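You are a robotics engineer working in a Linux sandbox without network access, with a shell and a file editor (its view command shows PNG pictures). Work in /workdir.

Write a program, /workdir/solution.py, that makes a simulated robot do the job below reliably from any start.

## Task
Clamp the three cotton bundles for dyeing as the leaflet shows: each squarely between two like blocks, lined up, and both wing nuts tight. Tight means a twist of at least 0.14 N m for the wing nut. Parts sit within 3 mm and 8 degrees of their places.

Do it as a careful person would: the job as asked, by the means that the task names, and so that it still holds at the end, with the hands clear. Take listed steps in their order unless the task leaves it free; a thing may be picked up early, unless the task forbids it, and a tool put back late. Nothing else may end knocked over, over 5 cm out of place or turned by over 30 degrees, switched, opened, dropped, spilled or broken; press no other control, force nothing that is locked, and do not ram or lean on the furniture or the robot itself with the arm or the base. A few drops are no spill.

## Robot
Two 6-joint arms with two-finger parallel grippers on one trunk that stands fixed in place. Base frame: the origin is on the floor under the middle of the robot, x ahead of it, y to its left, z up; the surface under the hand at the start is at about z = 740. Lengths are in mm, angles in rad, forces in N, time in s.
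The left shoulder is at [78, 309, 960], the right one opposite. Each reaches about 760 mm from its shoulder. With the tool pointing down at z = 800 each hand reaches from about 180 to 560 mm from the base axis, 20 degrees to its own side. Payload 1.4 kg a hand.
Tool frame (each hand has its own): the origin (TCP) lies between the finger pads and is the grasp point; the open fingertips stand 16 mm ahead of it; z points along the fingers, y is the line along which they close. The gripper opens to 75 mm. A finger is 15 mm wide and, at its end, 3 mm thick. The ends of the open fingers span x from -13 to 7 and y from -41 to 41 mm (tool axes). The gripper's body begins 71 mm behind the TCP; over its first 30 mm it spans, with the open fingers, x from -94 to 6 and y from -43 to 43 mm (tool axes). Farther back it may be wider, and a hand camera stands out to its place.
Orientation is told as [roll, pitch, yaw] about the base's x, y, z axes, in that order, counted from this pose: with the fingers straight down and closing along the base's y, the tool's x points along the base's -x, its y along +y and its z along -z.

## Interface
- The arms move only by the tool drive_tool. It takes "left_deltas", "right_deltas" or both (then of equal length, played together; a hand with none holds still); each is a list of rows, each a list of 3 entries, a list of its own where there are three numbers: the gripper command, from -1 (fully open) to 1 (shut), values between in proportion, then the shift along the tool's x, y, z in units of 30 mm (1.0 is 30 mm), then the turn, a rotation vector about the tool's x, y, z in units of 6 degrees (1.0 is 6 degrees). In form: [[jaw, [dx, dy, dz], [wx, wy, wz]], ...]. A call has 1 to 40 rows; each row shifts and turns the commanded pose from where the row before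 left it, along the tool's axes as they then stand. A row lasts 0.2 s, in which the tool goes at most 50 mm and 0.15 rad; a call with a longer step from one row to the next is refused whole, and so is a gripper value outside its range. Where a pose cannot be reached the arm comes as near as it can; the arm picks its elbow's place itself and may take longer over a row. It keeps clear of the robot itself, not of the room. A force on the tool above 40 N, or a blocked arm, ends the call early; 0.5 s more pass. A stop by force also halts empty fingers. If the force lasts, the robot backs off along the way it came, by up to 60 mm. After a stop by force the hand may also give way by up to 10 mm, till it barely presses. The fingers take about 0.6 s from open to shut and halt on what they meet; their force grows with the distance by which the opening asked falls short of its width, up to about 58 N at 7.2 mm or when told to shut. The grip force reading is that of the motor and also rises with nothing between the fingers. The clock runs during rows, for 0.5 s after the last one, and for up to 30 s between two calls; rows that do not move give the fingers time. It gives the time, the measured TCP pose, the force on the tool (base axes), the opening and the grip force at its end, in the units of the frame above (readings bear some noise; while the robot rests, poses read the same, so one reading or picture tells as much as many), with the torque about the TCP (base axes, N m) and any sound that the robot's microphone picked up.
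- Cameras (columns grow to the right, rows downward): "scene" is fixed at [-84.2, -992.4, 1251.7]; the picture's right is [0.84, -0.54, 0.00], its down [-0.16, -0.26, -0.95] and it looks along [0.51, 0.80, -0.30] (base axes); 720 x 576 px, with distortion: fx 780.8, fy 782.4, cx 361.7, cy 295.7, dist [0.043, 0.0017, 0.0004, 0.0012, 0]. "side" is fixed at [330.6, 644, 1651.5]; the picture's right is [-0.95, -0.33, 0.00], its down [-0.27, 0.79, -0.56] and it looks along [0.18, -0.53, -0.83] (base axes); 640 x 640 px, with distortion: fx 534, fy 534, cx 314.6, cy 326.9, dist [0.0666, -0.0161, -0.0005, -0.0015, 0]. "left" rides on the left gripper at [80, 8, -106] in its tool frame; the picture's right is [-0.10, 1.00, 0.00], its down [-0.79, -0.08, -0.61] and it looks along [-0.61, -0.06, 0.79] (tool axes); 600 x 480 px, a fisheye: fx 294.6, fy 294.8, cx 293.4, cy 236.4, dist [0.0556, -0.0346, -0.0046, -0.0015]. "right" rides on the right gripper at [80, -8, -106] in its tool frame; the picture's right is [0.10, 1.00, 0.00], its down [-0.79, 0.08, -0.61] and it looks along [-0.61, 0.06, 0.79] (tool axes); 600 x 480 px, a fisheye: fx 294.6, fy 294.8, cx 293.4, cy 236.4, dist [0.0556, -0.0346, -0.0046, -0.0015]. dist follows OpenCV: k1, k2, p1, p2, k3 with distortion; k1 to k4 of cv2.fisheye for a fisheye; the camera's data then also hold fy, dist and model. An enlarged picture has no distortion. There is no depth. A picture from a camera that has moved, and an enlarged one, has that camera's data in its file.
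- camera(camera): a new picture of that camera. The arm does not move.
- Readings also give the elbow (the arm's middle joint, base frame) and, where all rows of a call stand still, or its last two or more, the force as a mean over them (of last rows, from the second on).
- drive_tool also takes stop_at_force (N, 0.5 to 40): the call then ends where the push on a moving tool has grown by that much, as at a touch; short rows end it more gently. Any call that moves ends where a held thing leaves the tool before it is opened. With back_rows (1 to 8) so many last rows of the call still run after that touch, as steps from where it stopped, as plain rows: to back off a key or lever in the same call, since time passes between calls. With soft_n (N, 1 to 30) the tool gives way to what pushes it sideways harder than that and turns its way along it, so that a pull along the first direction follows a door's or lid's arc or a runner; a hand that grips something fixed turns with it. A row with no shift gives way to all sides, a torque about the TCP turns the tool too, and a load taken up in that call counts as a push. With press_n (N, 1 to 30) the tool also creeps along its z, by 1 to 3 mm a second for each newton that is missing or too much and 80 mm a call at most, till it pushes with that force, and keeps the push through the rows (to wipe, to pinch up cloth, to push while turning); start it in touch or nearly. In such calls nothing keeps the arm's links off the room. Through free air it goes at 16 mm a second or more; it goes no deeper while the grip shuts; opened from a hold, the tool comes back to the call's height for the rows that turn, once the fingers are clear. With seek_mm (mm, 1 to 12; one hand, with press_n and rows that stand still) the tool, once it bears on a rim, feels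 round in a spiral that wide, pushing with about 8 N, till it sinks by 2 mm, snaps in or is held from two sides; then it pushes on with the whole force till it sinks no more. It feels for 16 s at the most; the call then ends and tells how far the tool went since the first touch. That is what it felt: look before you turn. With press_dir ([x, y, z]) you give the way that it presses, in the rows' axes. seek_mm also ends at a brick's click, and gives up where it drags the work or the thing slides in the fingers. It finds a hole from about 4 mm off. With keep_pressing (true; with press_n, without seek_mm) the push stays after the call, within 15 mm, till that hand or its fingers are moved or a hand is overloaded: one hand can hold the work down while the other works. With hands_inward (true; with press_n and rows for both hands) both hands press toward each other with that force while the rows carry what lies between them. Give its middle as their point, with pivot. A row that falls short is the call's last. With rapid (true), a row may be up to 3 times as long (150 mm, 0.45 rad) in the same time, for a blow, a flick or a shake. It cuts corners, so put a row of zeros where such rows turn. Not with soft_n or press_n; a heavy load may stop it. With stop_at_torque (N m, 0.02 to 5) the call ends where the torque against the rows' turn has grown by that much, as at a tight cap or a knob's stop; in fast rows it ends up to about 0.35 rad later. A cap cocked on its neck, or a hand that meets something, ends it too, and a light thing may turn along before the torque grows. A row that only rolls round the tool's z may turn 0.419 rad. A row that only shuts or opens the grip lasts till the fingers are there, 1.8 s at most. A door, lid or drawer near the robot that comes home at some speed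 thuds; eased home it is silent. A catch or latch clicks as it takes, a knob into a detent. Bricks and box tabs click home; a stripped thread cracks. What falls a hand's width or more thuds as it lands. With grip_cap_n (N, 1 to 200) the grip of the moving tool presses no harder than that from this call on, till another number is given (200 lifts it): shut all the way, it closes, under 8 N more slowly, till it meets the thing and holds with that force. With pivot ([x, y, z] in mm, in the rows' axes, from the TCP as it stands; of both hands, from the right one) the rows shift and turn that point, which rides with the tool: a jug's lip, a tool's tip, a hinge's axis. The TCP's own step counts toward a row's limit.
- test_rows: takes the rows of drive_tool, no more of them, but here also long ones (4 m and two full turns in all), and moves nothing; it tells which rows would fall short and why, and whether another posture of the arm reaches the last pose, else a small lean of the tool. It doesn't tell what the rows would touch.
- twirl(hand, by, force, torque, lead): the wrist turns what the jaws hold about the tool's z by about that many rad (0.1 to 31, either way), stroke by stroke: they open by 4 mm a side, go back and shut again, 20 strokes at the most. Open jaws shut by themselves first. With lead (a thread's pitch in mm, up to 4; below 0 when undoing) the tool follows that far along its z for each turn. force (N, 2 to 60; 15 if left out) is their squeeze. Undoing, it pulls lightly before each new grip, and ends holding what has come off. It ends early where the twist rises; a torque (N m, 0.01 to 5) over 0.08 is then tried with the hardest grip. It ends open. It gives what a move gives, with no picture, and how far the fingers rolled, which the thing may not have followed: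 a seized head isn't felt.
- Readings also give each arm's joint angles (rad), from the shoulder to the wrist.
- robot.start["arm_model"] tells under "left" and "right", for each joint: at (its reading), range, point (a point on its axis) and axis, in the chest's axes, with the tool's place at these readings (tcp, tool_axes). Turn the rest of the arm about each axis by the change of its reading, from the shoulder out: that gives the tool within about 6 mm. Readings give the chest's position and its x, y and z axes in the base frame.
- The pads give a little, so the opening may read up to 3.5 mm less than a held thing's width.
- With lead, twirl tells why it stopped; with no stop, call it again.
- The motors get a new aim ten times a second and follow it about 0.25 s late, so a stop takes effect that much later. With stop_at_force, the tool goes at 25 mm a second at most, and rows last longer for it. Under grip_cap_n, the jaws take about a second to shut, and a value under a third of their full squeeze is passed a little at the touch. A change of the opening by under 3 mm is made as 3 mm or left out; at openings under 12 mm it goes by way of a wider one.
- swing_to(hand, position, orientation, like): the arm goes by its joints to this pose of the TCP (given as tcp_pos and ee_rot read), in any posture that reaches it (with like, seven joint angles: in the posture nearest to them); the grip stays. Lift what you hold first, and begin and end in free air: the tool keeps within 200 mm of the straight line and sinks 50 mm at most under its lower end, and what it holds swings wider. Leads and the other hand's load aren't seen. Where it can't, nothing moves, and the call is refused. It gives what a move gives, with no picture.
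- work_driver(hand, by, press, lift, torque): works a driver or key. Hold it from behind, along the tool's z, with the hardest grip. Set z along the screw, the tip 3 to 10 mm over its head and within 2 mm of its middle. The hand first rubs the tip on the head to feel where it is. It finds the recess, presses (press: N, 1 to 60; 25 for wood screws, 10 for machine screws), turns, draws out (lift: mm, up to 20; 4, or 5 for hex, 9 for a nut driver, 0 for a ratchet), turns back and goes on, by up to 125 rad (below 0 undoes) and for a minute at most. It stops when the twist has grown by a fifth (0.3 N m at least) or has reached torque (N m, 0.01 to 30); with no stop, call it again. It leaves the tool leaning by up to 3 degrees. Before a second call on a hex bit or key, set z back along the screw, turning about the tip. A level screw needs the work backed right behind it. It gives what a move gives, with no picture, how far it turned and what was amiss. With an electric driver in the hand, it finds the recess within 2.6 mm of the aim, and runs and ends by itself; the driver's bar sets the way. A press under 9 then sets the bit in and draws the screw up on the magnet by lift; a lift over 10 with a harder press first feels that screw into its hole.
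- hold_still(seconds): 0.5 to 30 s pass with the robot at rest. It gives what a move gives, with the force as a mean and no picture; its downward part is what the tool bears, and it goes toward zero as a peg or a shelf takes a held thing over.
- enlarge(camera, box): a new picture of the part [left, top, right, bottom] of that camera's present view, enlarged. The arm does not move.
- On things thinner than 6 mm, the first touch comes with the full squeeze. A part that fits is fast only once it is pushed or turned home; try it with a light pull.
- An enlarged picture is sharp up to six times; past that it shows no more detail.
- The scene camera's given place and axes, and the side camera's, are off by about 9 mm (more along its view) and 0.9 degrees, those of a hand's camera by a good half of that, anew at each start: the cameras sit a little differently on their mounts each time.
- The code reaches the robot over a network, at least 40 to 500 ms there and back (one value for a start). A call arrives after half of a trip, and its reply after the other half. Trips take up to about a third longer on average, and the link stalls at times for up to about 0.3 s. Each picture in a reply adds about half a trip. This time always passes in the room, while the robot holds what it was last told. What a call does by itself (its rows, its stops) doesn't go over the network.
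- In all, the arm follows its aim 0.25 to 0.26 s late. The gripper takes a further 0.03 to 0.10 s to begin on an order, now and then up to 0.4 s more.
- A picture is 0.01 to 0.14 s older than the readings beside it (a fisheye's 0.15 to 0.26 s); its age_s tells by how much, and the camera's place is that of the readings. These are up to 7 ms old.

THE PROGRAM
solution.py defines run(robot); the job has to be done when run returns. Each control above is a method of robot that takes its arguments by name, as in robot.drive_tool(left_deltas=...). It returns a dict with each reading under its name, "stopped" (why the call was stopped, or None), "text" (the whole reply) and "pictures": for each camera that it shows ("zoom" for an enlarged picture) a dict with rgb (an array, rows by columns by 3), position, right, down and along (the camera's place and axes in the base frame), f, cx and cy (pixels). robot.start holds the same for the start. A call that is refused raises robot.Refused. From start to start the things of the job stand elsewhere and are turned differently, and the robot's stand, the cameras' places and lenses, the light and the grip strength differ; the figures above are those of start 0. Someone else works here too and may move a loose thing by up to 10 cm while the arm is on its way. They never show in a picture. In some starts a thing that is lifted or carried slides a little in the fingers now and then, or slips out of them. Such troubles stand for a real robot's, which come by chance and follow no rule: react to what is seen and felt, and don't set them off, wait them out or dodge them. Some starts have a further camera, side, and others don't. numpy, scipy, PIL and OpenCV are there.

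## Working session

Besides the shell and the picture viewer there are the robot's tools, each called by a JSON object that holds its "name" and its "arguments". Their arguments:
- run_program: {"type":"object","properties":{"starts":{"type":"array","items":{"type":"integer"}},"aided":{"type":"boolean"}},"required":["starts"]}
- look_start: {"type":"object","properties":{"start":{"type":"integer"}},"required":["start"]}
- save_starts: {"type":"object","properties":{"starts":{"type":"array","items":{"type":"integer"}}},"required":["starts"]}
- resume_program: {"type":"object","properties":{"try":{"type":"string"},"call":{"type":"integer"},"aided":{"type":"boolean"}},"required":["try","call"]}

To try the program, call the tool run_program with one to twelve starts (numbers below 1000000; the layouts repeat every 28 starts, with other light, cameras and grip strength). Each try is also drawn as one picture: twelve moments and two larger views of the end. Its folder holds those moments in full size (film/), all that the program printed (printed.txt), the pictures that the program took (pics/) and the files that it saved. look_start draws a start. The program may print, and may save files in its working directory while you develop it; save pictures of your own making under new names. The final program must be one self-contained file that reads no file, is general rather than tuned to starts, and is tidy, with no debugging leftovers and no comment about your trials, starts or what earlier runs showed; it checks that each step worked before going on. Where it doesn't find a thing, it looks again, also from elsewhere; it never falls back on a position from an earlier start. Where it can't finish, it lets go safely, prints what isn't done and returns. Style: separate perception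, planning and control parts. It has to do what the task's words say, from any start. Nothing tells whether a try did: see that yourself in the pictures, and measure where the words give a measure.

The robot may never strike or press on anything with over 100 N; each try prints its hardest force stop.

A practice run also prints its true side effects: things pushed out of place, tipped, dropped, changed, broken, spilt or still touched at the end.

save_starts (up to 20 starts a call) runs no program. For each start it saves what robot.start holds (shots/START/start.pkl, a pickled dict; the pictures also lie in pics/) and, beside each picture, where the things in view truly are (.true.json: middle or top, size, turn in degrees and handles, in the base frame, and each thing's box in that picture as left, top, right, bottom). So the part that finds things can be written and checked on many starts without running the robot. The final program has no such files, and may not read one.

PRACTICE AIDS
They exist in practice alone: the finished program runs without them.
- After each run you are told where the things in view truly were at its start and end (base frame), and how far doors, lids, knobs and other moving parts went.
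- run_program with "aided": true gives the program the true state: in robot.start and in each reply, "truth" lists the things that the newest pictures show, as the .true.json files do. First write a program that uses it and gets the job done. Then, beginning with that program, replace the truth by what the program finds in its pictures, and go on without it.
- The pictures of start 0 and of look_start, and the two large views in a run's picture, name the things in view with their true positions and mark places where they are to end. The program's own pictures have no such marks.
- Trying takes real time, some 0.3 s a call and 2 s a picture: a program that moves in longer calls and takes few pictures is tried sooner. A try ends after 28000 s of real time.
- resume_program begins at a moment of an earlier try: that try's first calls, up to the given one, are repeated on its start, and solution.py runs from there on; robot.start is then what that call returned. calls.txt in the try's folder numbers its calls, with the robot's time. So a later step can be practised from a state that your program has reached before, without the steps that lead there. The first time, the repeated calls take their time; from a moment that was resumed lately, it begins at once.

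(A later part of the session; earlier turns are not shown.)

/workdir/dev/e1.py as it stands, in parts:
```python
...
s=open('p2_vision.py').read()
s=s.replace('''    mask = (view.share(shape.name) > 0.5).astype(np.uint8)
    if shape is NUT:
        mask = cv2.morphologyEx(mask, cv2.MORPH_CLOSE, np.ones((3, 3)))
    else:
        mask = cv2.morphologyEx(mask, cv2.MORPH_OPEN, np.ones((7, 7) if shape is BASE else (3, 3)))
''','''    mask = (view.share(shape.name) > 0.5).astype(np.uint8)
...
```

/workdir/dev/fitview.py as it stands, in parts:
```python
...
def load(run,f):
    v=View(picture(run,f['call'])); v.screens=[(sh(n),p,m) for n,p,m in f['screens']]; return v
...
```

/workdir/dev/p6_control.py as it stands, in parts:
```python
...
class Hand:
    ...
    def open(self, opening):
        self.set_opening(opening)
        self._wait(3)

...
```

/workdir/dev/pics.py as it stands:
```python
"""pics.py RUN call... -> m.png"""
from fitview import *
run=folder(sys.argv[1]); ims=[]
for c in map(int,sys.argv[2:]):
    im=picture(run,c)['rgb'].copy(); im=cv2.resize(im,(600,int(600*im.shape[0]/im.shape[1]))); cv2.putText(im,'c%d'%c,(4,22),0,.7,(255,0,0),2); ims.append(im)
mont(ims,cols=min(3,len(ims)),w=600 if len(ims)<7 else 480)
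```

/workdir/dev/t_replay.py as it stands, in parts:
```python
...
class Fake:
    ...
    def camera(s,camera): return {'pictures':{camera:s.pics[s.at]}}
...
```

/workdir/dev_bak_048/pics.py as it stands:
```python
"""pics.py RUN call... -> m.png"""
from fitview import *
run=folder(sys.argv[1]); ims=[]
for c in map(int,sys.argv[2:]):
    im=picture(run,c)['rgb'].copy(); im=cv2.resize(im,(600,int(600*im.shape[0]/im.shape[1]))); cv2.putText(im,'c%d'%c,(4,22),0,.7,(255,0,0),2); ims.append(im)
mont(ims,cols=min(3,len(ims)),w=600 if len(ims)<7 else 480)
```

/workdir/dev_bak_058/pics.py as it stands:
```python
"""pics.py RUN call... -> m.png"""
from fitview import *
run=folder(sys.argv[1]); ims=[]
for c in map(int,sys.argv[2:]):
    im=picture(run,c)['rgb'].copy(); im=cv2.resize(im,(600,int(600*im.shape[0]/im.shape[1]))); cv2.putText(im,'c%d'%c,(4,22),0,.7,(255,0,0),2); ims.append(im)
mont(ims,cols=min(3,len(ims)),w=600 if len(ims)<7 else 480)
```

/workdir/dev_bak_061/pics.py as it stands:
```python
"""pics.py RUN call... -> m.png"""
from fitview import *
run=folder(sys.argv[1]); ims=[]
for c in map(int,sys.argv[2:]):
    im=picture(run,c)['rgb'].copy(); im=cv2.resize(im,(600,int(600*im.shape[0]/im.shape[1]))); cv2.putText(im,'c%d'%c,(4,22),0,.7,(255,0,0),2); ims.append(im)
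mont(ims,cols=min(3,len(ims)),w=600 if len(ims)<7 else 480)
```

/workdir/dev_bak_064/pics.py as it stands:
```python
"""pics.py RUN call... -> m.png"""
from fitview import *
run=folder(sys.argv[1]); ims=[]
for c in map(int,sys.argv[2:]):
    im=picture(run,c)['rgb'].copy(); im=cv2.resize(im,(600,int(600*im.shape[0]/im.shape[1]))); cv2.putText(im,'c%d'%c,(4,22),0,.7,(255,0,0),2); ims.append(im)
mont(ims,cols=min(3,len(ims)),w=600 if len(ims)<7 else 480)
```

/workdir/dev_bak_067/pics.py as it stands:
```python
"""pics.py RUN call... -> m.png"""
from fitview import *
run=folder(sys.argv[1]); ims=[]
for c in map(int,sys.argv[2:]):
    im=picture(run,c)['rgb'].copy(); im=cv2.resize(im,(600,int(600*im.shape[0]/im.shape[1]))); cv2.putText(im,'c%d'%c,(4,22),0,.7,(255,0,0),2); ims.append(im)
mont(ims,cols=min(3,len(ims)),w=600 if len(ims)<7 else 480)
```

```bash
cd /workdir; awk '{print $NF}' runs/067_start293/calls.txt | cut -c1 | tr -d '\n' | fold -w 100; echo; head -3 runs/067_start293/calls.txt; ls runs/067_start293/pics | wc -l; ls runs/067_start293/film
```

```text
ececeeddcdcdcdcdcdcdcdddddcdcdddedcedcedcedcedcedcedddcedcdddedcedcedcedddcedcdddedcedcedcedddcedcdd
dedcedcedceddcedcdddedcedcedcedcedceddcedcdddedcedcedcedcedceddcedcedddedcedcedcedceddcedcdddedcedce
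dcedceddcedcedddedcedcedcedcedceddcedcdddedcedcedcedcedcedcedceddcedcdddedcedcedcedcedcedcedcedcedce
dceddcedcdddeddeedeedeedeedeedeedeedeedeedeedddeedeeddcedcedddedcedceddddcedddcedddedcedcedceddddced
ddedededdddededdddededdddededdddededddddededdddededdddededdddededdddededdddddddddddddddddededddddddd
ddddddddedededededededddedecededddedededdddededdddededdddededdddededdddededdddededdddededdddededdddd
ededdddddddddddddddddededddddddddddddddddedededddededededddd
1 0.2 s enlarge
2 0.9 s camera
3 5.2 s enlarge
574
00_0s.png
01_38s.png
02_90s.png
03_138s.png
04_200s.png
05_278s.png
06_425s.png
07_586s.png
08_732s.png
09_859s.png
10_1063s.png
11_1203s.png
```

View /workdir/runs/067_start293/film.png

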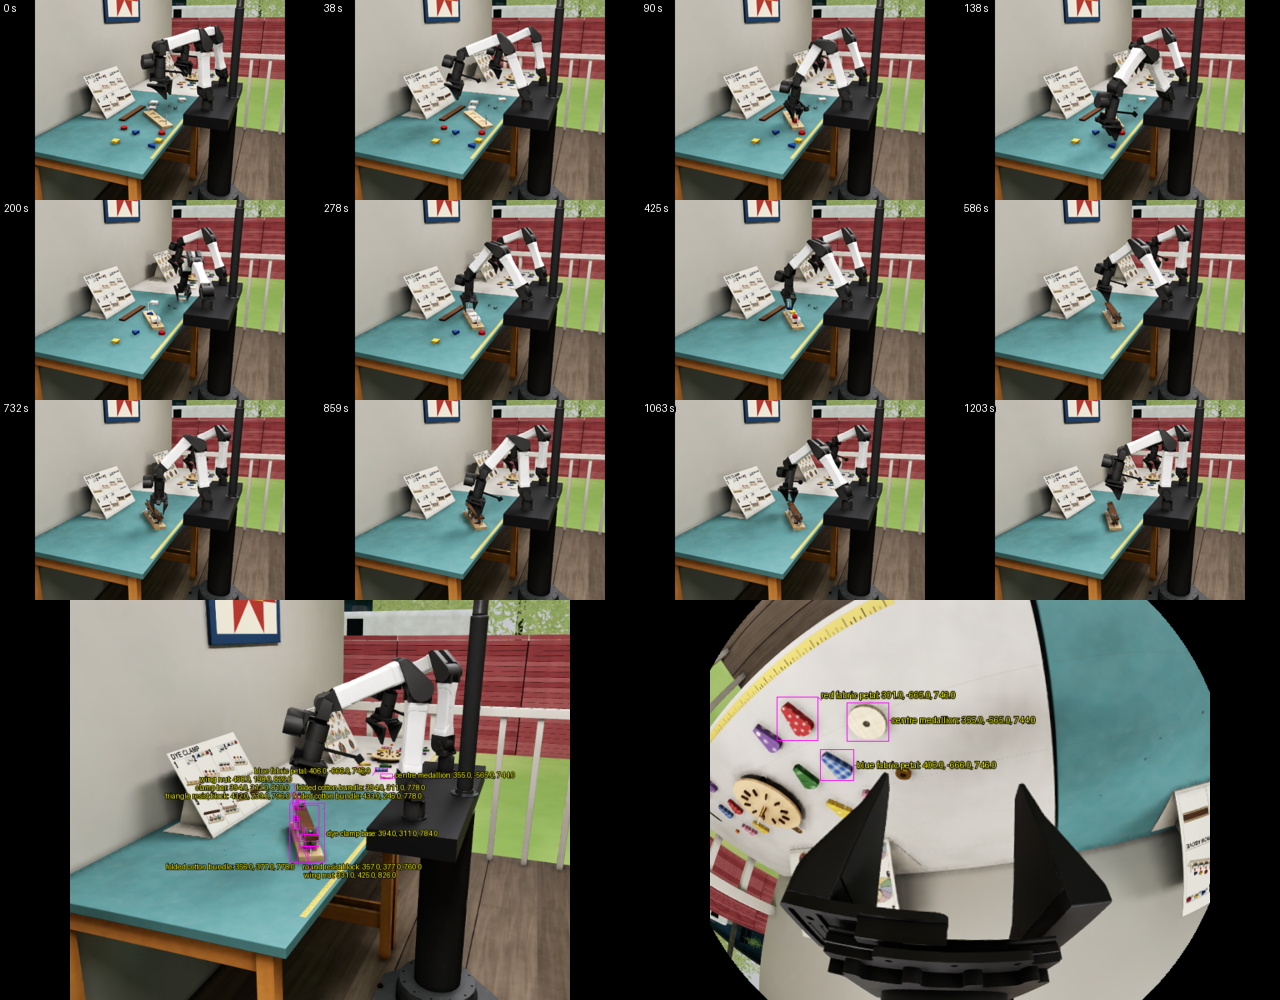

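```bash
cd /workdir; cat > dev/probe_truth.py <<'EOF'
import numpy as np
D=np.pi/180
def run(robot):
    T={}
    for cam in ('scene','left','right'):
        t=robot.camera(camera=cam).get('truth') or []
        t=t['things'] if isinstance(t,dict) else t
        for x in t: T[(x['name'],tuple(np.round(np.array(x['centre'])/6)))]=x
    T=list(T.values())
    b=[t for t in T if 'base' in t['name'].split()][0]; a=b['yaw']*D; c,s=np.cos(a),np.sin(a); out=[]
    for t in sorted(T,key=lambda t:t['centre'][2]):
        p=np.array(t['centre'],float)-b['centre']; n=t['name']
        if 'triangle' in n: p[:2]-=6.25*np.array([np.cos((t['yaw']+90)*D),np.sin((t['yaw']+90)*D)])
        v=np.array([c*p[0]+s*p[1],-s*p[0]+c*p[1]])
        if abs(v[0])>140 or abs(v[1])>30 or t is b: continue
        k=130*np.sign(v[0]) if 'nut' in n else 76*round(v[0]/76)
        out.append('%s%s(%.1f %.1f|%d)'%(n.split()[-1][:2] if 'block' not in n else n[:2],'-0+'[int(np.sign(k))+1],v[0]-k,v[1]+4*('triangle' in n),t['centre'][2]))
    print('base',b['centre'][:2],b['yaw'],*out)
EOF
cp dev/probe_truth.py solution.py; sed -n '300,312p;348,353p;398,402p;530,536p' runs/067_start293/calls.txt | tr '\n' ';'
```

```text
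300 429.8 s enlarge;301 431.6 s drive_tool;302 431.7 s camera;303 432.5 s enlarge;304 434.1 s drive_tool;305 435.9 s drive_tool;306 435.9 s camera;307 437.0 s enlarge;308 442.1 s drive_tool;309 442.2 s camera;310 445.1 s drive_tool;311 447.0 s drive_tool;312 448.8 s drive_tool;348 499.6 s enlarge;349 500.3 s enlarge;350 504.3 s drive_tool;351 504.3 s enlarge;352 504.7 s enlarge;353 513.9 s drive_tool;398 592.7 s camera;399 593.5 s enlarge;400 595.3 s drive_tool;401 597.1 s drive_tool;402 605.8 s drive_tool;530 897.4 s drive_tool;531 897.4 s enlarge;532 899.6 s drive_tool;533 901.4 s drive_tool;534 905.5 s drive_tool;535 905.6 s enlarge;536 908.6 s drive_tool;
```

{"name": "resume_program", "arguments": {"try": "067_start293", "call": 304, "aided": true}}

```text
start 293: the program ran to its end; ended at 434 s after 3 calls; force stops 0; side effects: none; picture: runs/068_start293/film.png
truly, at the start (base frame, mm): dye clamp base middle [375.0, 284.0, 784.0], turned -44.0 degrees; round resist block middle [272.0, 473.0, 748.0], turned -65.0 degrees; round resist block middle [503.0, 486.0, 748.0], turned -96.0 degrees; folded cotton bundle middle [485.0, 108.0, 750.0], turned -81.0 degrees; square resist block middle [252.0, 574.0, 748.0], turned -6.0 degrees; square resist block middle [459.0, 661.0, 748.0], turned 91.0 degrees; folded cotton bundle middle [519.0, -19.0, 750.0], turned -88.0 degrees; triangle resist block middle [266.0, 639.0, 748.0], turned -74.0 degrees; triangle resist block middle [418.0, 520.0, 748.0], turned -104.0 degrees; folded cotton bundle middle [342.0, -165.0, 750.0], turned -61.0 degrees; clamp bar middle [572.0, 227.0, 746.0], turned -92.0 degrees; wing nut middle [331.0, 40.0, 750.0], turned 57.0 degrees; wing nut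 middle [392.0, -4.0, 750.0], turned -91.0 degrees
truly, at the end (base frame, mm): dye clamp base middle [398.0, 304.0, 784.0], turned -54.0 degrees; round resist block middle [353.0, 366.0, 796.0], turned -85.0 degrees; round resist block middle [354.0, 365.0, 760.0], turned -163.0 degrees; folded cotton bundle middle [353.0, 365.0, 778.0], turned -145.0 degrees; square resist block middle [397.0, 303.0, 760.0], turned -55.0 degrees; square resist block middle [398.0, 303.0, 796.0], turned 125.0 degrees; folded cotton bundle middle [441.0, 241.0, 778.0], turned -145.0 degrees; triangle resist block middle [439.0, 233.0, 760.0], turned -175.0 degrees; triangle resist block middle [440.0, 234.0, 796.0], turned -174.0 degrees; folded cotton bundle middle [397.0, 303.0, 778.0], turned 35.0 degrees; clamp bar middle [572.0, 227.0, 746.0], turned -92.0 degrees; wing nut middle [331.0, 40.0, 750.0], turned 57.0 degrees; wing nut middle [392.0, -4.0, 750.0], turned -91.0 degrees; centre medallion middle [355.0, -565.0, 744.0], turned -90.0 degrees; blue fabric petal middle [406.0, -666.0, 746.0], turned -79.0 degrees; pink fabric petal middle [511.0, -664.0, 746.0], turned -103.0 degrees
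base [398.0, 304.0] -54.0 ro-(0.8 0.3|760) sq0(0.2 -1.4|760) tr+(0.2 -1.3|760) bu-(0.2 -0.6|778) bu+(0.2 -2.2|778) bu0(0.2 -1.4|778) ro-(-0.6 0.0|796) sq0(0.8 -0.6|796) tr+(-0.1 -0.0|796)
```

{"name": "resume_program", "arguments": {"try": "067_start293", "call": 351, "aided": true}}

```text
start 293: the program ran to its end; ended at 505 s after 3 calls; force stops 0; side effects: none; picture: runs/069_start293/film.png
truly, at the start (base frame, mm): dye clamp base middle [375.0, 284.0, 784.0], turned -44.0 degrees; round resist block middle [272.0, 473.0, 748.0], turned -65.0 degrees; round resist block middle [503.0, 486.0, 748.0], turned -96.0 degrees; folded cotton bundle middle [485.0, 108.0, 750.0], turned -81.0 degrees; square resist block middle [252.0, 574.0, 748.0], turned -6.0 degrees; square resist block middle [459.0, 661.0, 748.0], turned 91.0 degrees; folded cotton bundle middle [519.0, -19.0, 750.0], turned -88.0 degrees; triangle resist block middle [266.0, 639.0, 748.0], turned -74.0 degrees; triangle resist block middle [418.0, 520.0, 748.0], turned -104.0 degrees; folded cotton bundle middle [342.0, -165.0, 750.0], turned -61.0 degrees; clamp bar middle [572.0, 227.0, 746.0], turned -92.0 degrees; wing nut middle [331.0, 40.0, 750.0], turned 57.0 degrees; wing nut middle [392.0, -4.0, 750.0], turned -91.0 degrees
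truly, at the end (base frame, mm): dye clamp base middle [398.0, 304.0, 784.0], turned -54.0 degrees; round resist block middle [353.0, 366.0, 796.0], turned -85.0 degrees; round resist block middle [354.0, 365.0, 760.0], turned -163.0 degrees; folded cotton bundle middle [353.0, 365.0, 778.0], turned -145.0 degrees; square resist block middle [398.0, 303.0, 760.0], turned -55.0 degrees; square resist block middle [398.0, 303.0, 796.0], turned 125.0 degrees; folded cotton bundle middle [441.0, 241.0, 778.0], turned -145.0 degrees; triangle resist block middle [439.0, 233.0, 760.0], turned -175.0 degrees; triangle resist block middle [440.0, 234.0, 796.0], turned -174.0 degrees; folded cotton bundle middle [397.0, 303.0, 778.0], turned 35.0 degrees; clamp bar middle [398.0, 304.0, 810.0], turned -54.0 degrees; wing nut middle [331.0, 40.0, 750.0], turned 57.0 degrees; wing nut middle [392.0, -4.0, 750.0], turned -91.0 degrees; dye clamp leaflet middle [775.0, 181.0, 873.0], turned -90.0 degrees
base [398.0, 304.0] -54.0 ro-(0.8 0.3|760) sq0(0.8 -0.6|760) tr+(0.2 -1.3|760) bu-(0.2 -0.6|778) bu+(0.2 -2.2|778) bu0(0.2 -1.4|778) ro-(-0.6 0.0|796) sq0(0.8 -0.6|796) tr+(-0.1 -0.0|796) ba0(0.0 0.0|810)
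```

{"name": "resume_program", "arguments": {"try": "067_start293", "call": 400, "aided": true}}

```text
start 293: the program ran to its end; ended at 596 s after 3 calls; force stops 0; side effects: none; picture: runs/070_start293/film.png
truly, at the start (base frame, mm): dye clamp base middle [375.0, 284.0, 784.0], turned -44.0 degrees; round resist block middle [272.0, 473.0, 748.0], turned -65.0 degrees; round resist block middle [503.0, 486.0, 748.0], turned -96.0 degrees; folded cotton bundle middle [485.0, 108.0, 750.0], turned -81.0 degrees; square resist block middle [252.0, 574.0, 748.0], turned -6.0 degrees; square resist block middle [459.0, 661.0, 748.0], turned 91.0 degrees; folded cotton bundle middle [519.0, -19.0, 750.0], turned -88.0 degrees; triangle resist block middle [266.0, 639.0, 748.0], turned -74.0 degrees; triangle resist block middle [418.0, 520.0, 748.0], turned -104.0 degrees; folded cotton bundle middle [342.0, -165.0, 750.0], turned -61.0 degrees; clamp bar middle [572.0, 227.0, 746.0], turned -92.0 degrees; wing nut middle [331.0, 40.0, 750.0], turned 57.0 degrees; wing nut middle [392.0, -4.0, 750.0], turned -91.0 degrees
truly, at the end (base frame, mm): dye clamp base middle [399.0, 302.0, 784.0], turned -55.0 degrees; round resist block middle [355.0, 364.0, 796.0], turned -85.0 degrees; round resist block middle [354.0, 364.0, 760.0], turned -163.0 degrees; folded cotton bundle middle [354.0, 364.0, 778.0], turned -145.0 degrees; square resist block middle [399.0, 301.0, 796.0], turned 125.0 degrees; folded cotton bundle middle [442.0, 240.0, 778.0], turned -145.0 degrees; triangle resist block middle [441.0, 233.0, 796.0], turned -175.0 degrees; folded cotton bundle middle [398.0, 302.0, 778.0], turned 35.0 degrees; clamp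 bar middle [399.0, 303.0, 810.0], turned -55.0 degrees; wing nut middle [324.0, 409.0, 832.0], turned 25.0 degrees; wing nut middle [474.0, 196.0, 832.0], turned 168.0 degrees; centre medallion middle [355.0, -565.0, 744.0], turned -90.0 degrees; dye clamp leaflet middle [775.0, 181.0, 873.0], turned -90.0 degrees; red fabric petal middle [301.0, -665.0, 746.0], turned -88.0 degrees; blue fabric petal middle [406.0, -666.0, 746.0], turned -79.0 degrees; pink fabric petal middle [511.0, -664.0, 746.0], turned -103.0 degrees
base [399.0, 302.0] -55.0 ro-(-0.6 -1.3|760) sq0(-0.6 -0.8|760) tr+(-1.1 -0.3|760) bu-(-0.6 -1.3|778) bu+(-0.5 -0.3|778) bu0(-0.6 -0.8|778) ro-(-0.0 -0.5|796) sq0(0.8 -0.6|796) tr+(-0.8 2.0|796) ba0(-0.8 0.6|810) nu-(-0.7 -0.1|832) nu+(-0.2 0.6|832)
```

{"name": "resume_program", "arguments": {"try": "067_start293", "call": 533, "aided": true}}

```text
start 293: the program ran to its end; ended at 902 s after 3 calls; force stops 0; side effects: none; picture: runs/071_start293/film.png
truly, at the start (base frame, mm): dye clamp base middle [375.0, 284.0, 784.0], turned -44.0 degrees; round resist block middle [272.0, 473.0, 748.0], turned -65.0 degrees; round resist block middle [503.0, 486.0, 748.0], turned -96.0 degrees; folded cotton bundle middle [485.0, 108.0, 750.0], turned -81.0 degrees; square resist block middle [252.0, 574.0, 748.0], turned -6.0 degrees; square resist block middle [459.0, 661.0, 748.0], turned 91.0 degrees; folded cotton bundle middle [519.0, -19.0, 750.0], turned -88.0 degrees; triangle resist block middle [266.0, 639.0, 748.0], turned -74.0 degrees; triangle resist block middle [418.0, 520.0, 748.0], turned -104.0 degrees; folded cotton bundle middle [342.0, -165.0, 750.0], turned -61.0 degrees; clamp bar middle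 [572.0, 227.0, 746.0], turned -92.0 degrees; wing nut middle [331.0, 40.0, 750.0], turned 57.0 degrees; wing nut middle [392.0, -4.0, 750.0], turned -91.0 degrees
truly, at the end (base frame, mm): dye clamp base middle [387.0, 302.0, 784.0], turned -55.0 degrees; round resist block middle [343.0, 364.0, 796.0], turned -86.0 degrees; round resist block middle [343.0, 364.0, 760.0], turned -164.0 degrees; folded cotton bundle middle [342.0, 363.0, 778.0], turned -145.0 degrees; folded cotton bundle middle [430.0, 239.0, 778.0], turned -145.0 degrees; triangle resist block middle [429.0, 232.0, 796.0], turned -175.0 degrees; folded cotton bundle middle [387.0, 301.0, 778.0], turned 35.0 degrees; clamp bar middle [386.0, 302.0, 810.0], turned -55.0 degrees; wing nut middle [312.0, 408.0, 826.0], turned -160.0 degrees; wing nut middle [462.0, 196.0, 832.0], turned 167.0 degrees; centre medallion middle [355.0, -565.0, 744.0], turned -90.0 degrees; red fabric petal middle [301.0, -665.0, 746.0], turned -88.0 degrees; blue fabric petal middle [406.0, -666.0, 746.0], turned -79.0 degrees; pink fabric petal middle [511.0, -664.0, 746.0], turned -103.0 degrees; purple fabric petal middle [301.0, -751.0, 746.0], turned -82.0 degrees; green fabric petal middle [406.0, -750.0, 746.0], turned -94.0 degrees
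base [387.0, 302.0] -55.0 ro-(-0.0 -0.5|760) bu-(0.2 -1.9|778) bu+(0.3 -0.9|778) bu0(0.8 -0.6|778) ro-(-0.0 -0.5|796) sq0(0.8 -0.6|796) tr+(0.0 1.4|796) ba0(-0.6 -0.8|810) nu-(0.2 -0.6|826) nu+(-0.2 0.6|832)
```

```bash
cd /workdir; awk '$1>=533 && $NF!="enlarge"{printf "%s:%s ", $1, $2} $1>=533 && $NF=="enlarge"{printf "e "}' runs/067_start293/calls.txt; cd dev; export OMP_NUM_THREADS=1; python pics.py 067_start293 535 549 565 581 597 603 620 644 652
```

```text
533:901.4 534:905.5 e 536:908.6 e 538:911.4 e 540:913.7 541:915.7 542:924.7 543:926.1 e 545:933.4 e 547:935.8 548:937.7 549:946.4 550:947.7 e 552:955.1 e 554:957.6 555:959.6 556:967.4 557:968.6 e 559:975.9 e 561:978.5 562:980.4 563:988.7 564:990.0 e 566:997.4 e 568:999.7 569:1001.6 570:1009.5 571:1010.9 e 573:1018.2 e 575:1020.5 576:1022.5 577:1030.7 578:1032.1 e 580:1039.4 e 582:1041.7 583:1043.7 584:1051.9 585:1053.3 e 587:1060.6 e 589:1063.1 590:1065.1 591:1073.3 592:1074.6 e 594:1082.0 e 596:1084.3 597:1086.3 598:1094.9 599:1096.2 600:1097.4 e 602:1104.8 e 604:1107.1 605:1109.1 606:1110.7 607:1112.3 608:1113.8 609:1115.4 610:1117.0 611:1118.7 612:1120.3 613:1121.9 614:1123.5 615:1125.0 616:1126.6 617:1128.2 618:1129.8 619:1131.3 620:1132.9 621:1134.1 e 623:1141.4 e 625:1143.7 626:1145.7 627:1147.3 628:1148.8 629:1150.4 630:1152.0 631:1153.6 632:1155.2 633:1156.8 634:1158.4 635:1160.0 636:1161.6 637:1163.1 638:1164.7 639:1166.3 640:1167.9 641:1169.5 e 643:1171.8 e 645:1179.1 e 647:1181.4 648:1183.3 649:1184.7 e 651:1187.1 e 653:1190.2 e 655:1192.6 e 657:1195.2 658:1197.0 659:1201.2 660:1202.8 Traceback (most recent call last):
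  File "/workdir/dev/pics.py", line 5, in <module>
    im=picture(run,c)['rgb'].copy(); im=cv2.resize(im,(600,int(600*im.shape[0]/im.shape[1]))); cv2.putText(im,'c%d'%c,(4,22),0,.7,(255,0,0),2); ims.append(im)
       ~~~~~~~^^^^^^^
  File "/workdir/dev/fitview.py", line 10, in picture
    f=fs[calls.index(call)-len(calls)]; j=json.load(open(f[:-3]+'json')); j['rgb']=np.array(Image.open(f).convert('RGB')); return j
         ~~~~~~~~~~~^^^^^^
ValueError: 549 is not in list
```

{"name": "resume_program", "arguments": {"try": "067_start293", "call": 602, "aided": true}}

```text
start 293: the program ran to its end; ended at 1105 s after 3 calls; force stops 0; side effects: none; picture: runs/072_start293/film.png
truly, at the start (base frame, mm): dye clamp base middle [375.0, 284.0, 784.0], turned -44.0 degrees; round resist block middle [272.0, 473.0, 748.0], turned -65.0 degrees; round resist block middle [503.0, 486.0, 748.0], turned -96.0 degrees; folded cotton bundle middle [485.0, 108.0, 750.0], turned -81.0 degrees; square resist block middle [252.0, 574.0, 748.0], turned -6.0 degrees; square resist block middle [459.0, 661.0, 748.0], turned 91.0 degrees; folded cotton bundle middle [519.0, -19.0, 750.0], turned -88.0 degrees; triangle resist block middle [266.0, 639.0, 748.0], turned -74.0 degrees; triangle resist block middle [418.0, 520.0, 748.0], turned -104.0 degrees; folded cotton bundle middle [342.0, -165.0, 750.0], turned -61.0 degrees; clamp bar middle [572.0, 227.0, 746.0], turned -92.0 degrees; wing nut middle [331.0, 40.0, 750.0], turned 57.0 degrees; wing nut middle [392.0, -4.0, 750.0], turned -91.0 degrees
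truly, at the end (base frame, mm): dye clamp base middle [387.0, 300.0, 784.0], turned -57.0 degrees; round resist block middle [345.0, 364.0, 796.0], turned -88.0 degrees; round resist block middle [345.0, 364.0, 760.0], turned -165.0 degrees; folded cotton bundle middle [344.0, 363.0, 778.0], turned -148.0 degrees; square resist block middle [386.0, 300.0, 760.0], turned -57.0 degrees; square resist block middle [386.0, 300.0, 796.0], turned 123.0 degrees; folded cotton bundle middle [429.0, 237.0, 778.0], turned -146.0 degrees; triangle resist block middle [428.0, 231.0, 796.0], turned -177.0 degrees; folded cotton bundle middle [386.0, 300.0, 778.0], turned 33.0 degrees; clamp bar middle [386.0, 301.0, 810.0], turned -57.0 degrees; wing nut middle [316.0, 409.0, 826.0], turned -162.0 degrees; wing nut middle [458.0, 191.0, 827.0], turned -14.0 degrees; centre medallion middle [355.0, -565.0, 744.0], turned -90.0 degrees; dye clamp leaflet middle [775.0, 181.0, 873.0], turned -90.0 degrees; red fabric petal middle [301.0, -665.0, 746.0], turned -88.0 degrees; blue fabric petal middle [406.0, -666.0, 746.0], turned -79.0 degrees
base [387.0, 300.0] -57.0 ro-(-0.5 -0.4|760) sq0(-0.5 -0.8|760) bu-(-0.3 -1.8|778) bu+(-0.3 0.9|778) bu0(-0.5 -0.8|778) ro-(-0.5 -0.4|796) tr+(-1.2 3.9|796) sq0(-0.5 -0.8|796) ba0(-1.4 -0.3|810) nu-(-0.1 -0.2|826) nu+(0.1 0.2|827)
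```

```bash
cd /workdir/dev; cat > t_creep.py <<'EOF'
import glob,pickle,sys,os,numpy as np
D=np.pi/180
def rel(T):
    b=[t for t in T if 'base' in t['name'].split()][0]; a=b['yaw']*D; o={}
    N=sorted([t for t in T if 'nut' in t['name'] and t['centre'][2]>800],key=lambda t:(np.array(t['centre'])-b['centre'])[:2]@(np.cos(a),np.sin(a)))
    if len(N)<2: return None
    d=np.array(N[1]['centre'])-N[0]['centre']; a=np.arctan2(d[1],d[0]); m=(np.array(N[1]['centre'])+N[0]['centre']+b['centre'])/3
    c,s=np.cos(a),np.sin(a)
    for t in T:
        p=np.array(t['centre'],float)-m; n=t['name']
        if 'triangle' in n: p[:2]-=6.25*np.array([np.cos((t['yaw']+90)*D),np.sin((t['yaw']+90)*D)])
        v=np.array([c*p[0]+s*p[1],-s*p[0]+c*p[1]])
        if abs(v[0])>100 or abs(v[1])>30 or not 770<t['centre'][2]<800 or t is b: continue
        k=round(v[0]/76); o[('b' if 'bundle' in n else 'u',k)]=v-(76*k,-4*('triangle' in n))
    return o,m,a
rows=[]
for r in sorted(glob.glob('/workdir/runs/0*/truths.pkl')):
    if r.split('/')[-2]<sys.argv[1]: continue
    R=[(c,rel(T)) for c,T in pickle.load(open(r,'rb'))]; R=[(c,x) for c,x in R if x]
    if len(R)<3: continue
    (c0,(a,m0,a0)),(c1,(b,m1,a1)),(c2,(e,m2,a2))=R[0],R[-2],R[-1]
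    f=lambda p,q:max((np.hypot(*(q[k]-p[k])),k) for k in p if k in q)
    w=max(np.hypot(*v) for v in e.values()); rows.append((f(a,b)[0],f(b,e)[0],f(a,e)[0],w))
    if f(a,e)[0]>float(sys.argv[2]): print(r.split('/')[-2],'calls',c0,c1,c2,'creep1 %.1f%s creep2 %.1f%s'%(*f(a,b),*f(b,e)),'total',(e[f(a,e)[1]]-a[f(a,e)[1]]).round(1),'end worst %.1f'%w,'base',m0[:2].round(),round(a0/D),(m1-m0)[:2].round(),(m2-m1)[:2].round())
rows=np.array(rows); print(len(rows),np.percentile(rows,[50,75,90,97,100],axis=0).round(1))
EOF
python t_creep.py 040 1.9
```

```text
043_start42 calls 415 576 700 creep1 1.4('b', 0) creep2 1.6('b', 1) total [1.4 1.9] end worst 2.2 base [441. 123.] -104 [-4.  5.] [2. 0.]
043_start45 calls 511 642 787 creep1 1.8('u', 1) creep2 1.0('b', 0) total [0.5 2. ] end worst 2.9 base [426. 256.] 115 [-6.  4.] [-6.  1.]
045_start40 calls 383 510 652 creep1 0.8('b', 1) creep2 1.7('u', 1) total [-0.3  2.4] end worst 3.0 base [469. 179.] 73 [ 6. -1.] [-13.   8.]
046_start66 calls 529 678 804 creep1 1.1('b', 1) creep2 1.7('u', 0) total [-0.9  1.8] end worst 3.1 base [441. 303.] 129 [6. 7.] [-1. -1.]
047_start56 calls 543 673 797 creep1 1.3('u', -1) creep2 1.6('u', 1) total [-0.3  2.1] end worst 2.9 base [421. 203.] 116 [-1. -1.] [-9. -6.]
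047_start57 calls 552 696 806 creep1 3.3('u', 0) creep2 1.2('b', -1) total [-0.5  2.7] end worst 3.6 base [384.  70.] 112 [-1. -1.] [5. 1.]
047_start75 calls 506 641 768 creep1 2.0('b', 1) creep2 1.1('u', 0) total [-0.   2.2] end worst 2.0 base [456. 139.] 54 [ 4. -3.] [-8.  7.]
052_start119 calls 421 543 673 creep1 1.8('b', -1) creep2 1.6('b', 1) total [-0.9  1.8] end worst 2.2 base [443. 218.] 76 [13. -5.] [-6.  3.]
052_start120 calls 396 531 678 creep1 1.3('u', -1) creep2 1.5('b', 0) total [-1.7  0.9] end worst 1.7 base [330.  45.] -90 [-8. -1.] [ 3. -0.]
059_start171 calls 407 554 694 creep1 1.9('u', 1) creep2 2.4('u', 0) total [-0.2  3.5] end worst 2.9 base [447. 261.] 106 [9. 5.] [-8. -5.]
062_start220 calls 475 615 762 creep1 1.2('b', 0) creep2 1.1('u', 1) total [-0.2 -2.1] end worst 1.3 base [418. 211.] -65 [-4.  1.] [ 0. -1.]
85 [[1.1 1.2 1.4 1.7]
 [1.4 1.5 1.7 2. ]
 [1.8 1.7 2.  2.3]
 [2.1 2.  2.4 3. ]
 [3.3 2.4 3.5 3.6]]
```

```bash
cd /workdir && ls && ls dev && cp solution_067.py solution.py && wc -l solution.py && ls runs | tail -20
```

```text
dev
dev_bak_037
dev_bak_043
dev_bak_047
dev_bak_048
dev_bak_058
dev_bak_061
dev_bak_064
dev_bak_067
dump.py
layouts.py
m.png
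m1.png
m2.png
m_scene.png
m_side.png
pics
runs
shots
solution.py
solution_049.py
solution_067.py
start0
bias.py
bias2.py
build.py
cal.pkl
cal2.pkl
common.py
e1.py
e2.py
e3.py
e4.py
ed.py
end049.txt
end067.txt
fitview.py
g1.py
g10.py
g11.py
g12.py
g2.py
g3.py
g4.py
g5.py
g6.py
g7.py
g8.py
g9.py
kin.py
lg.sh
lib.py
m_bar.py
m_drag.py
m_drag2.py
m_drop.py
m_dropbar.py
m_lean.py
m_none.py
m_nut.py
m_nut2.py
m_nut3.py
m_nut4.py
m_nuts.py
m_one.py
m_recheck.py
m_rest.py
m_slab.py
m_stack.py
m_track.py
mont.py
p0_geometry.py
p1_shapes.py
p2_vision.py
p3_arm.py
p4_scene.py
p5_plan.py
p6_control.py
p7_job.py
pics.py
probe_truth.py
rock.py
t_bars.py
t_barsize.py
t_cam.py
t_col.py
t_col2.py
t_cover.py
t_creep.py
t_draw.py
t_draw2.py
t_fallen.py
t_leaf.py
t_match.py
t_nut.py
t_plan.py
t_replay.py
t_resid.py
t_size.py
t_str.py
t_strip.py
t_stroke.py
t_watch.py
tail.py
v0.py
verify.py
w1.txt
w2.txt
walk.py
2376 solution.py
066_start259
066_start261
066_start273
067_start290
067_start291
067_start292
067_start293
067_start294
067_start295
067_start296
067_start297
067_start298
067_start299
067_start300
067_start301
068_start293
069_start293
070_start293
071_start293
072_start293
```

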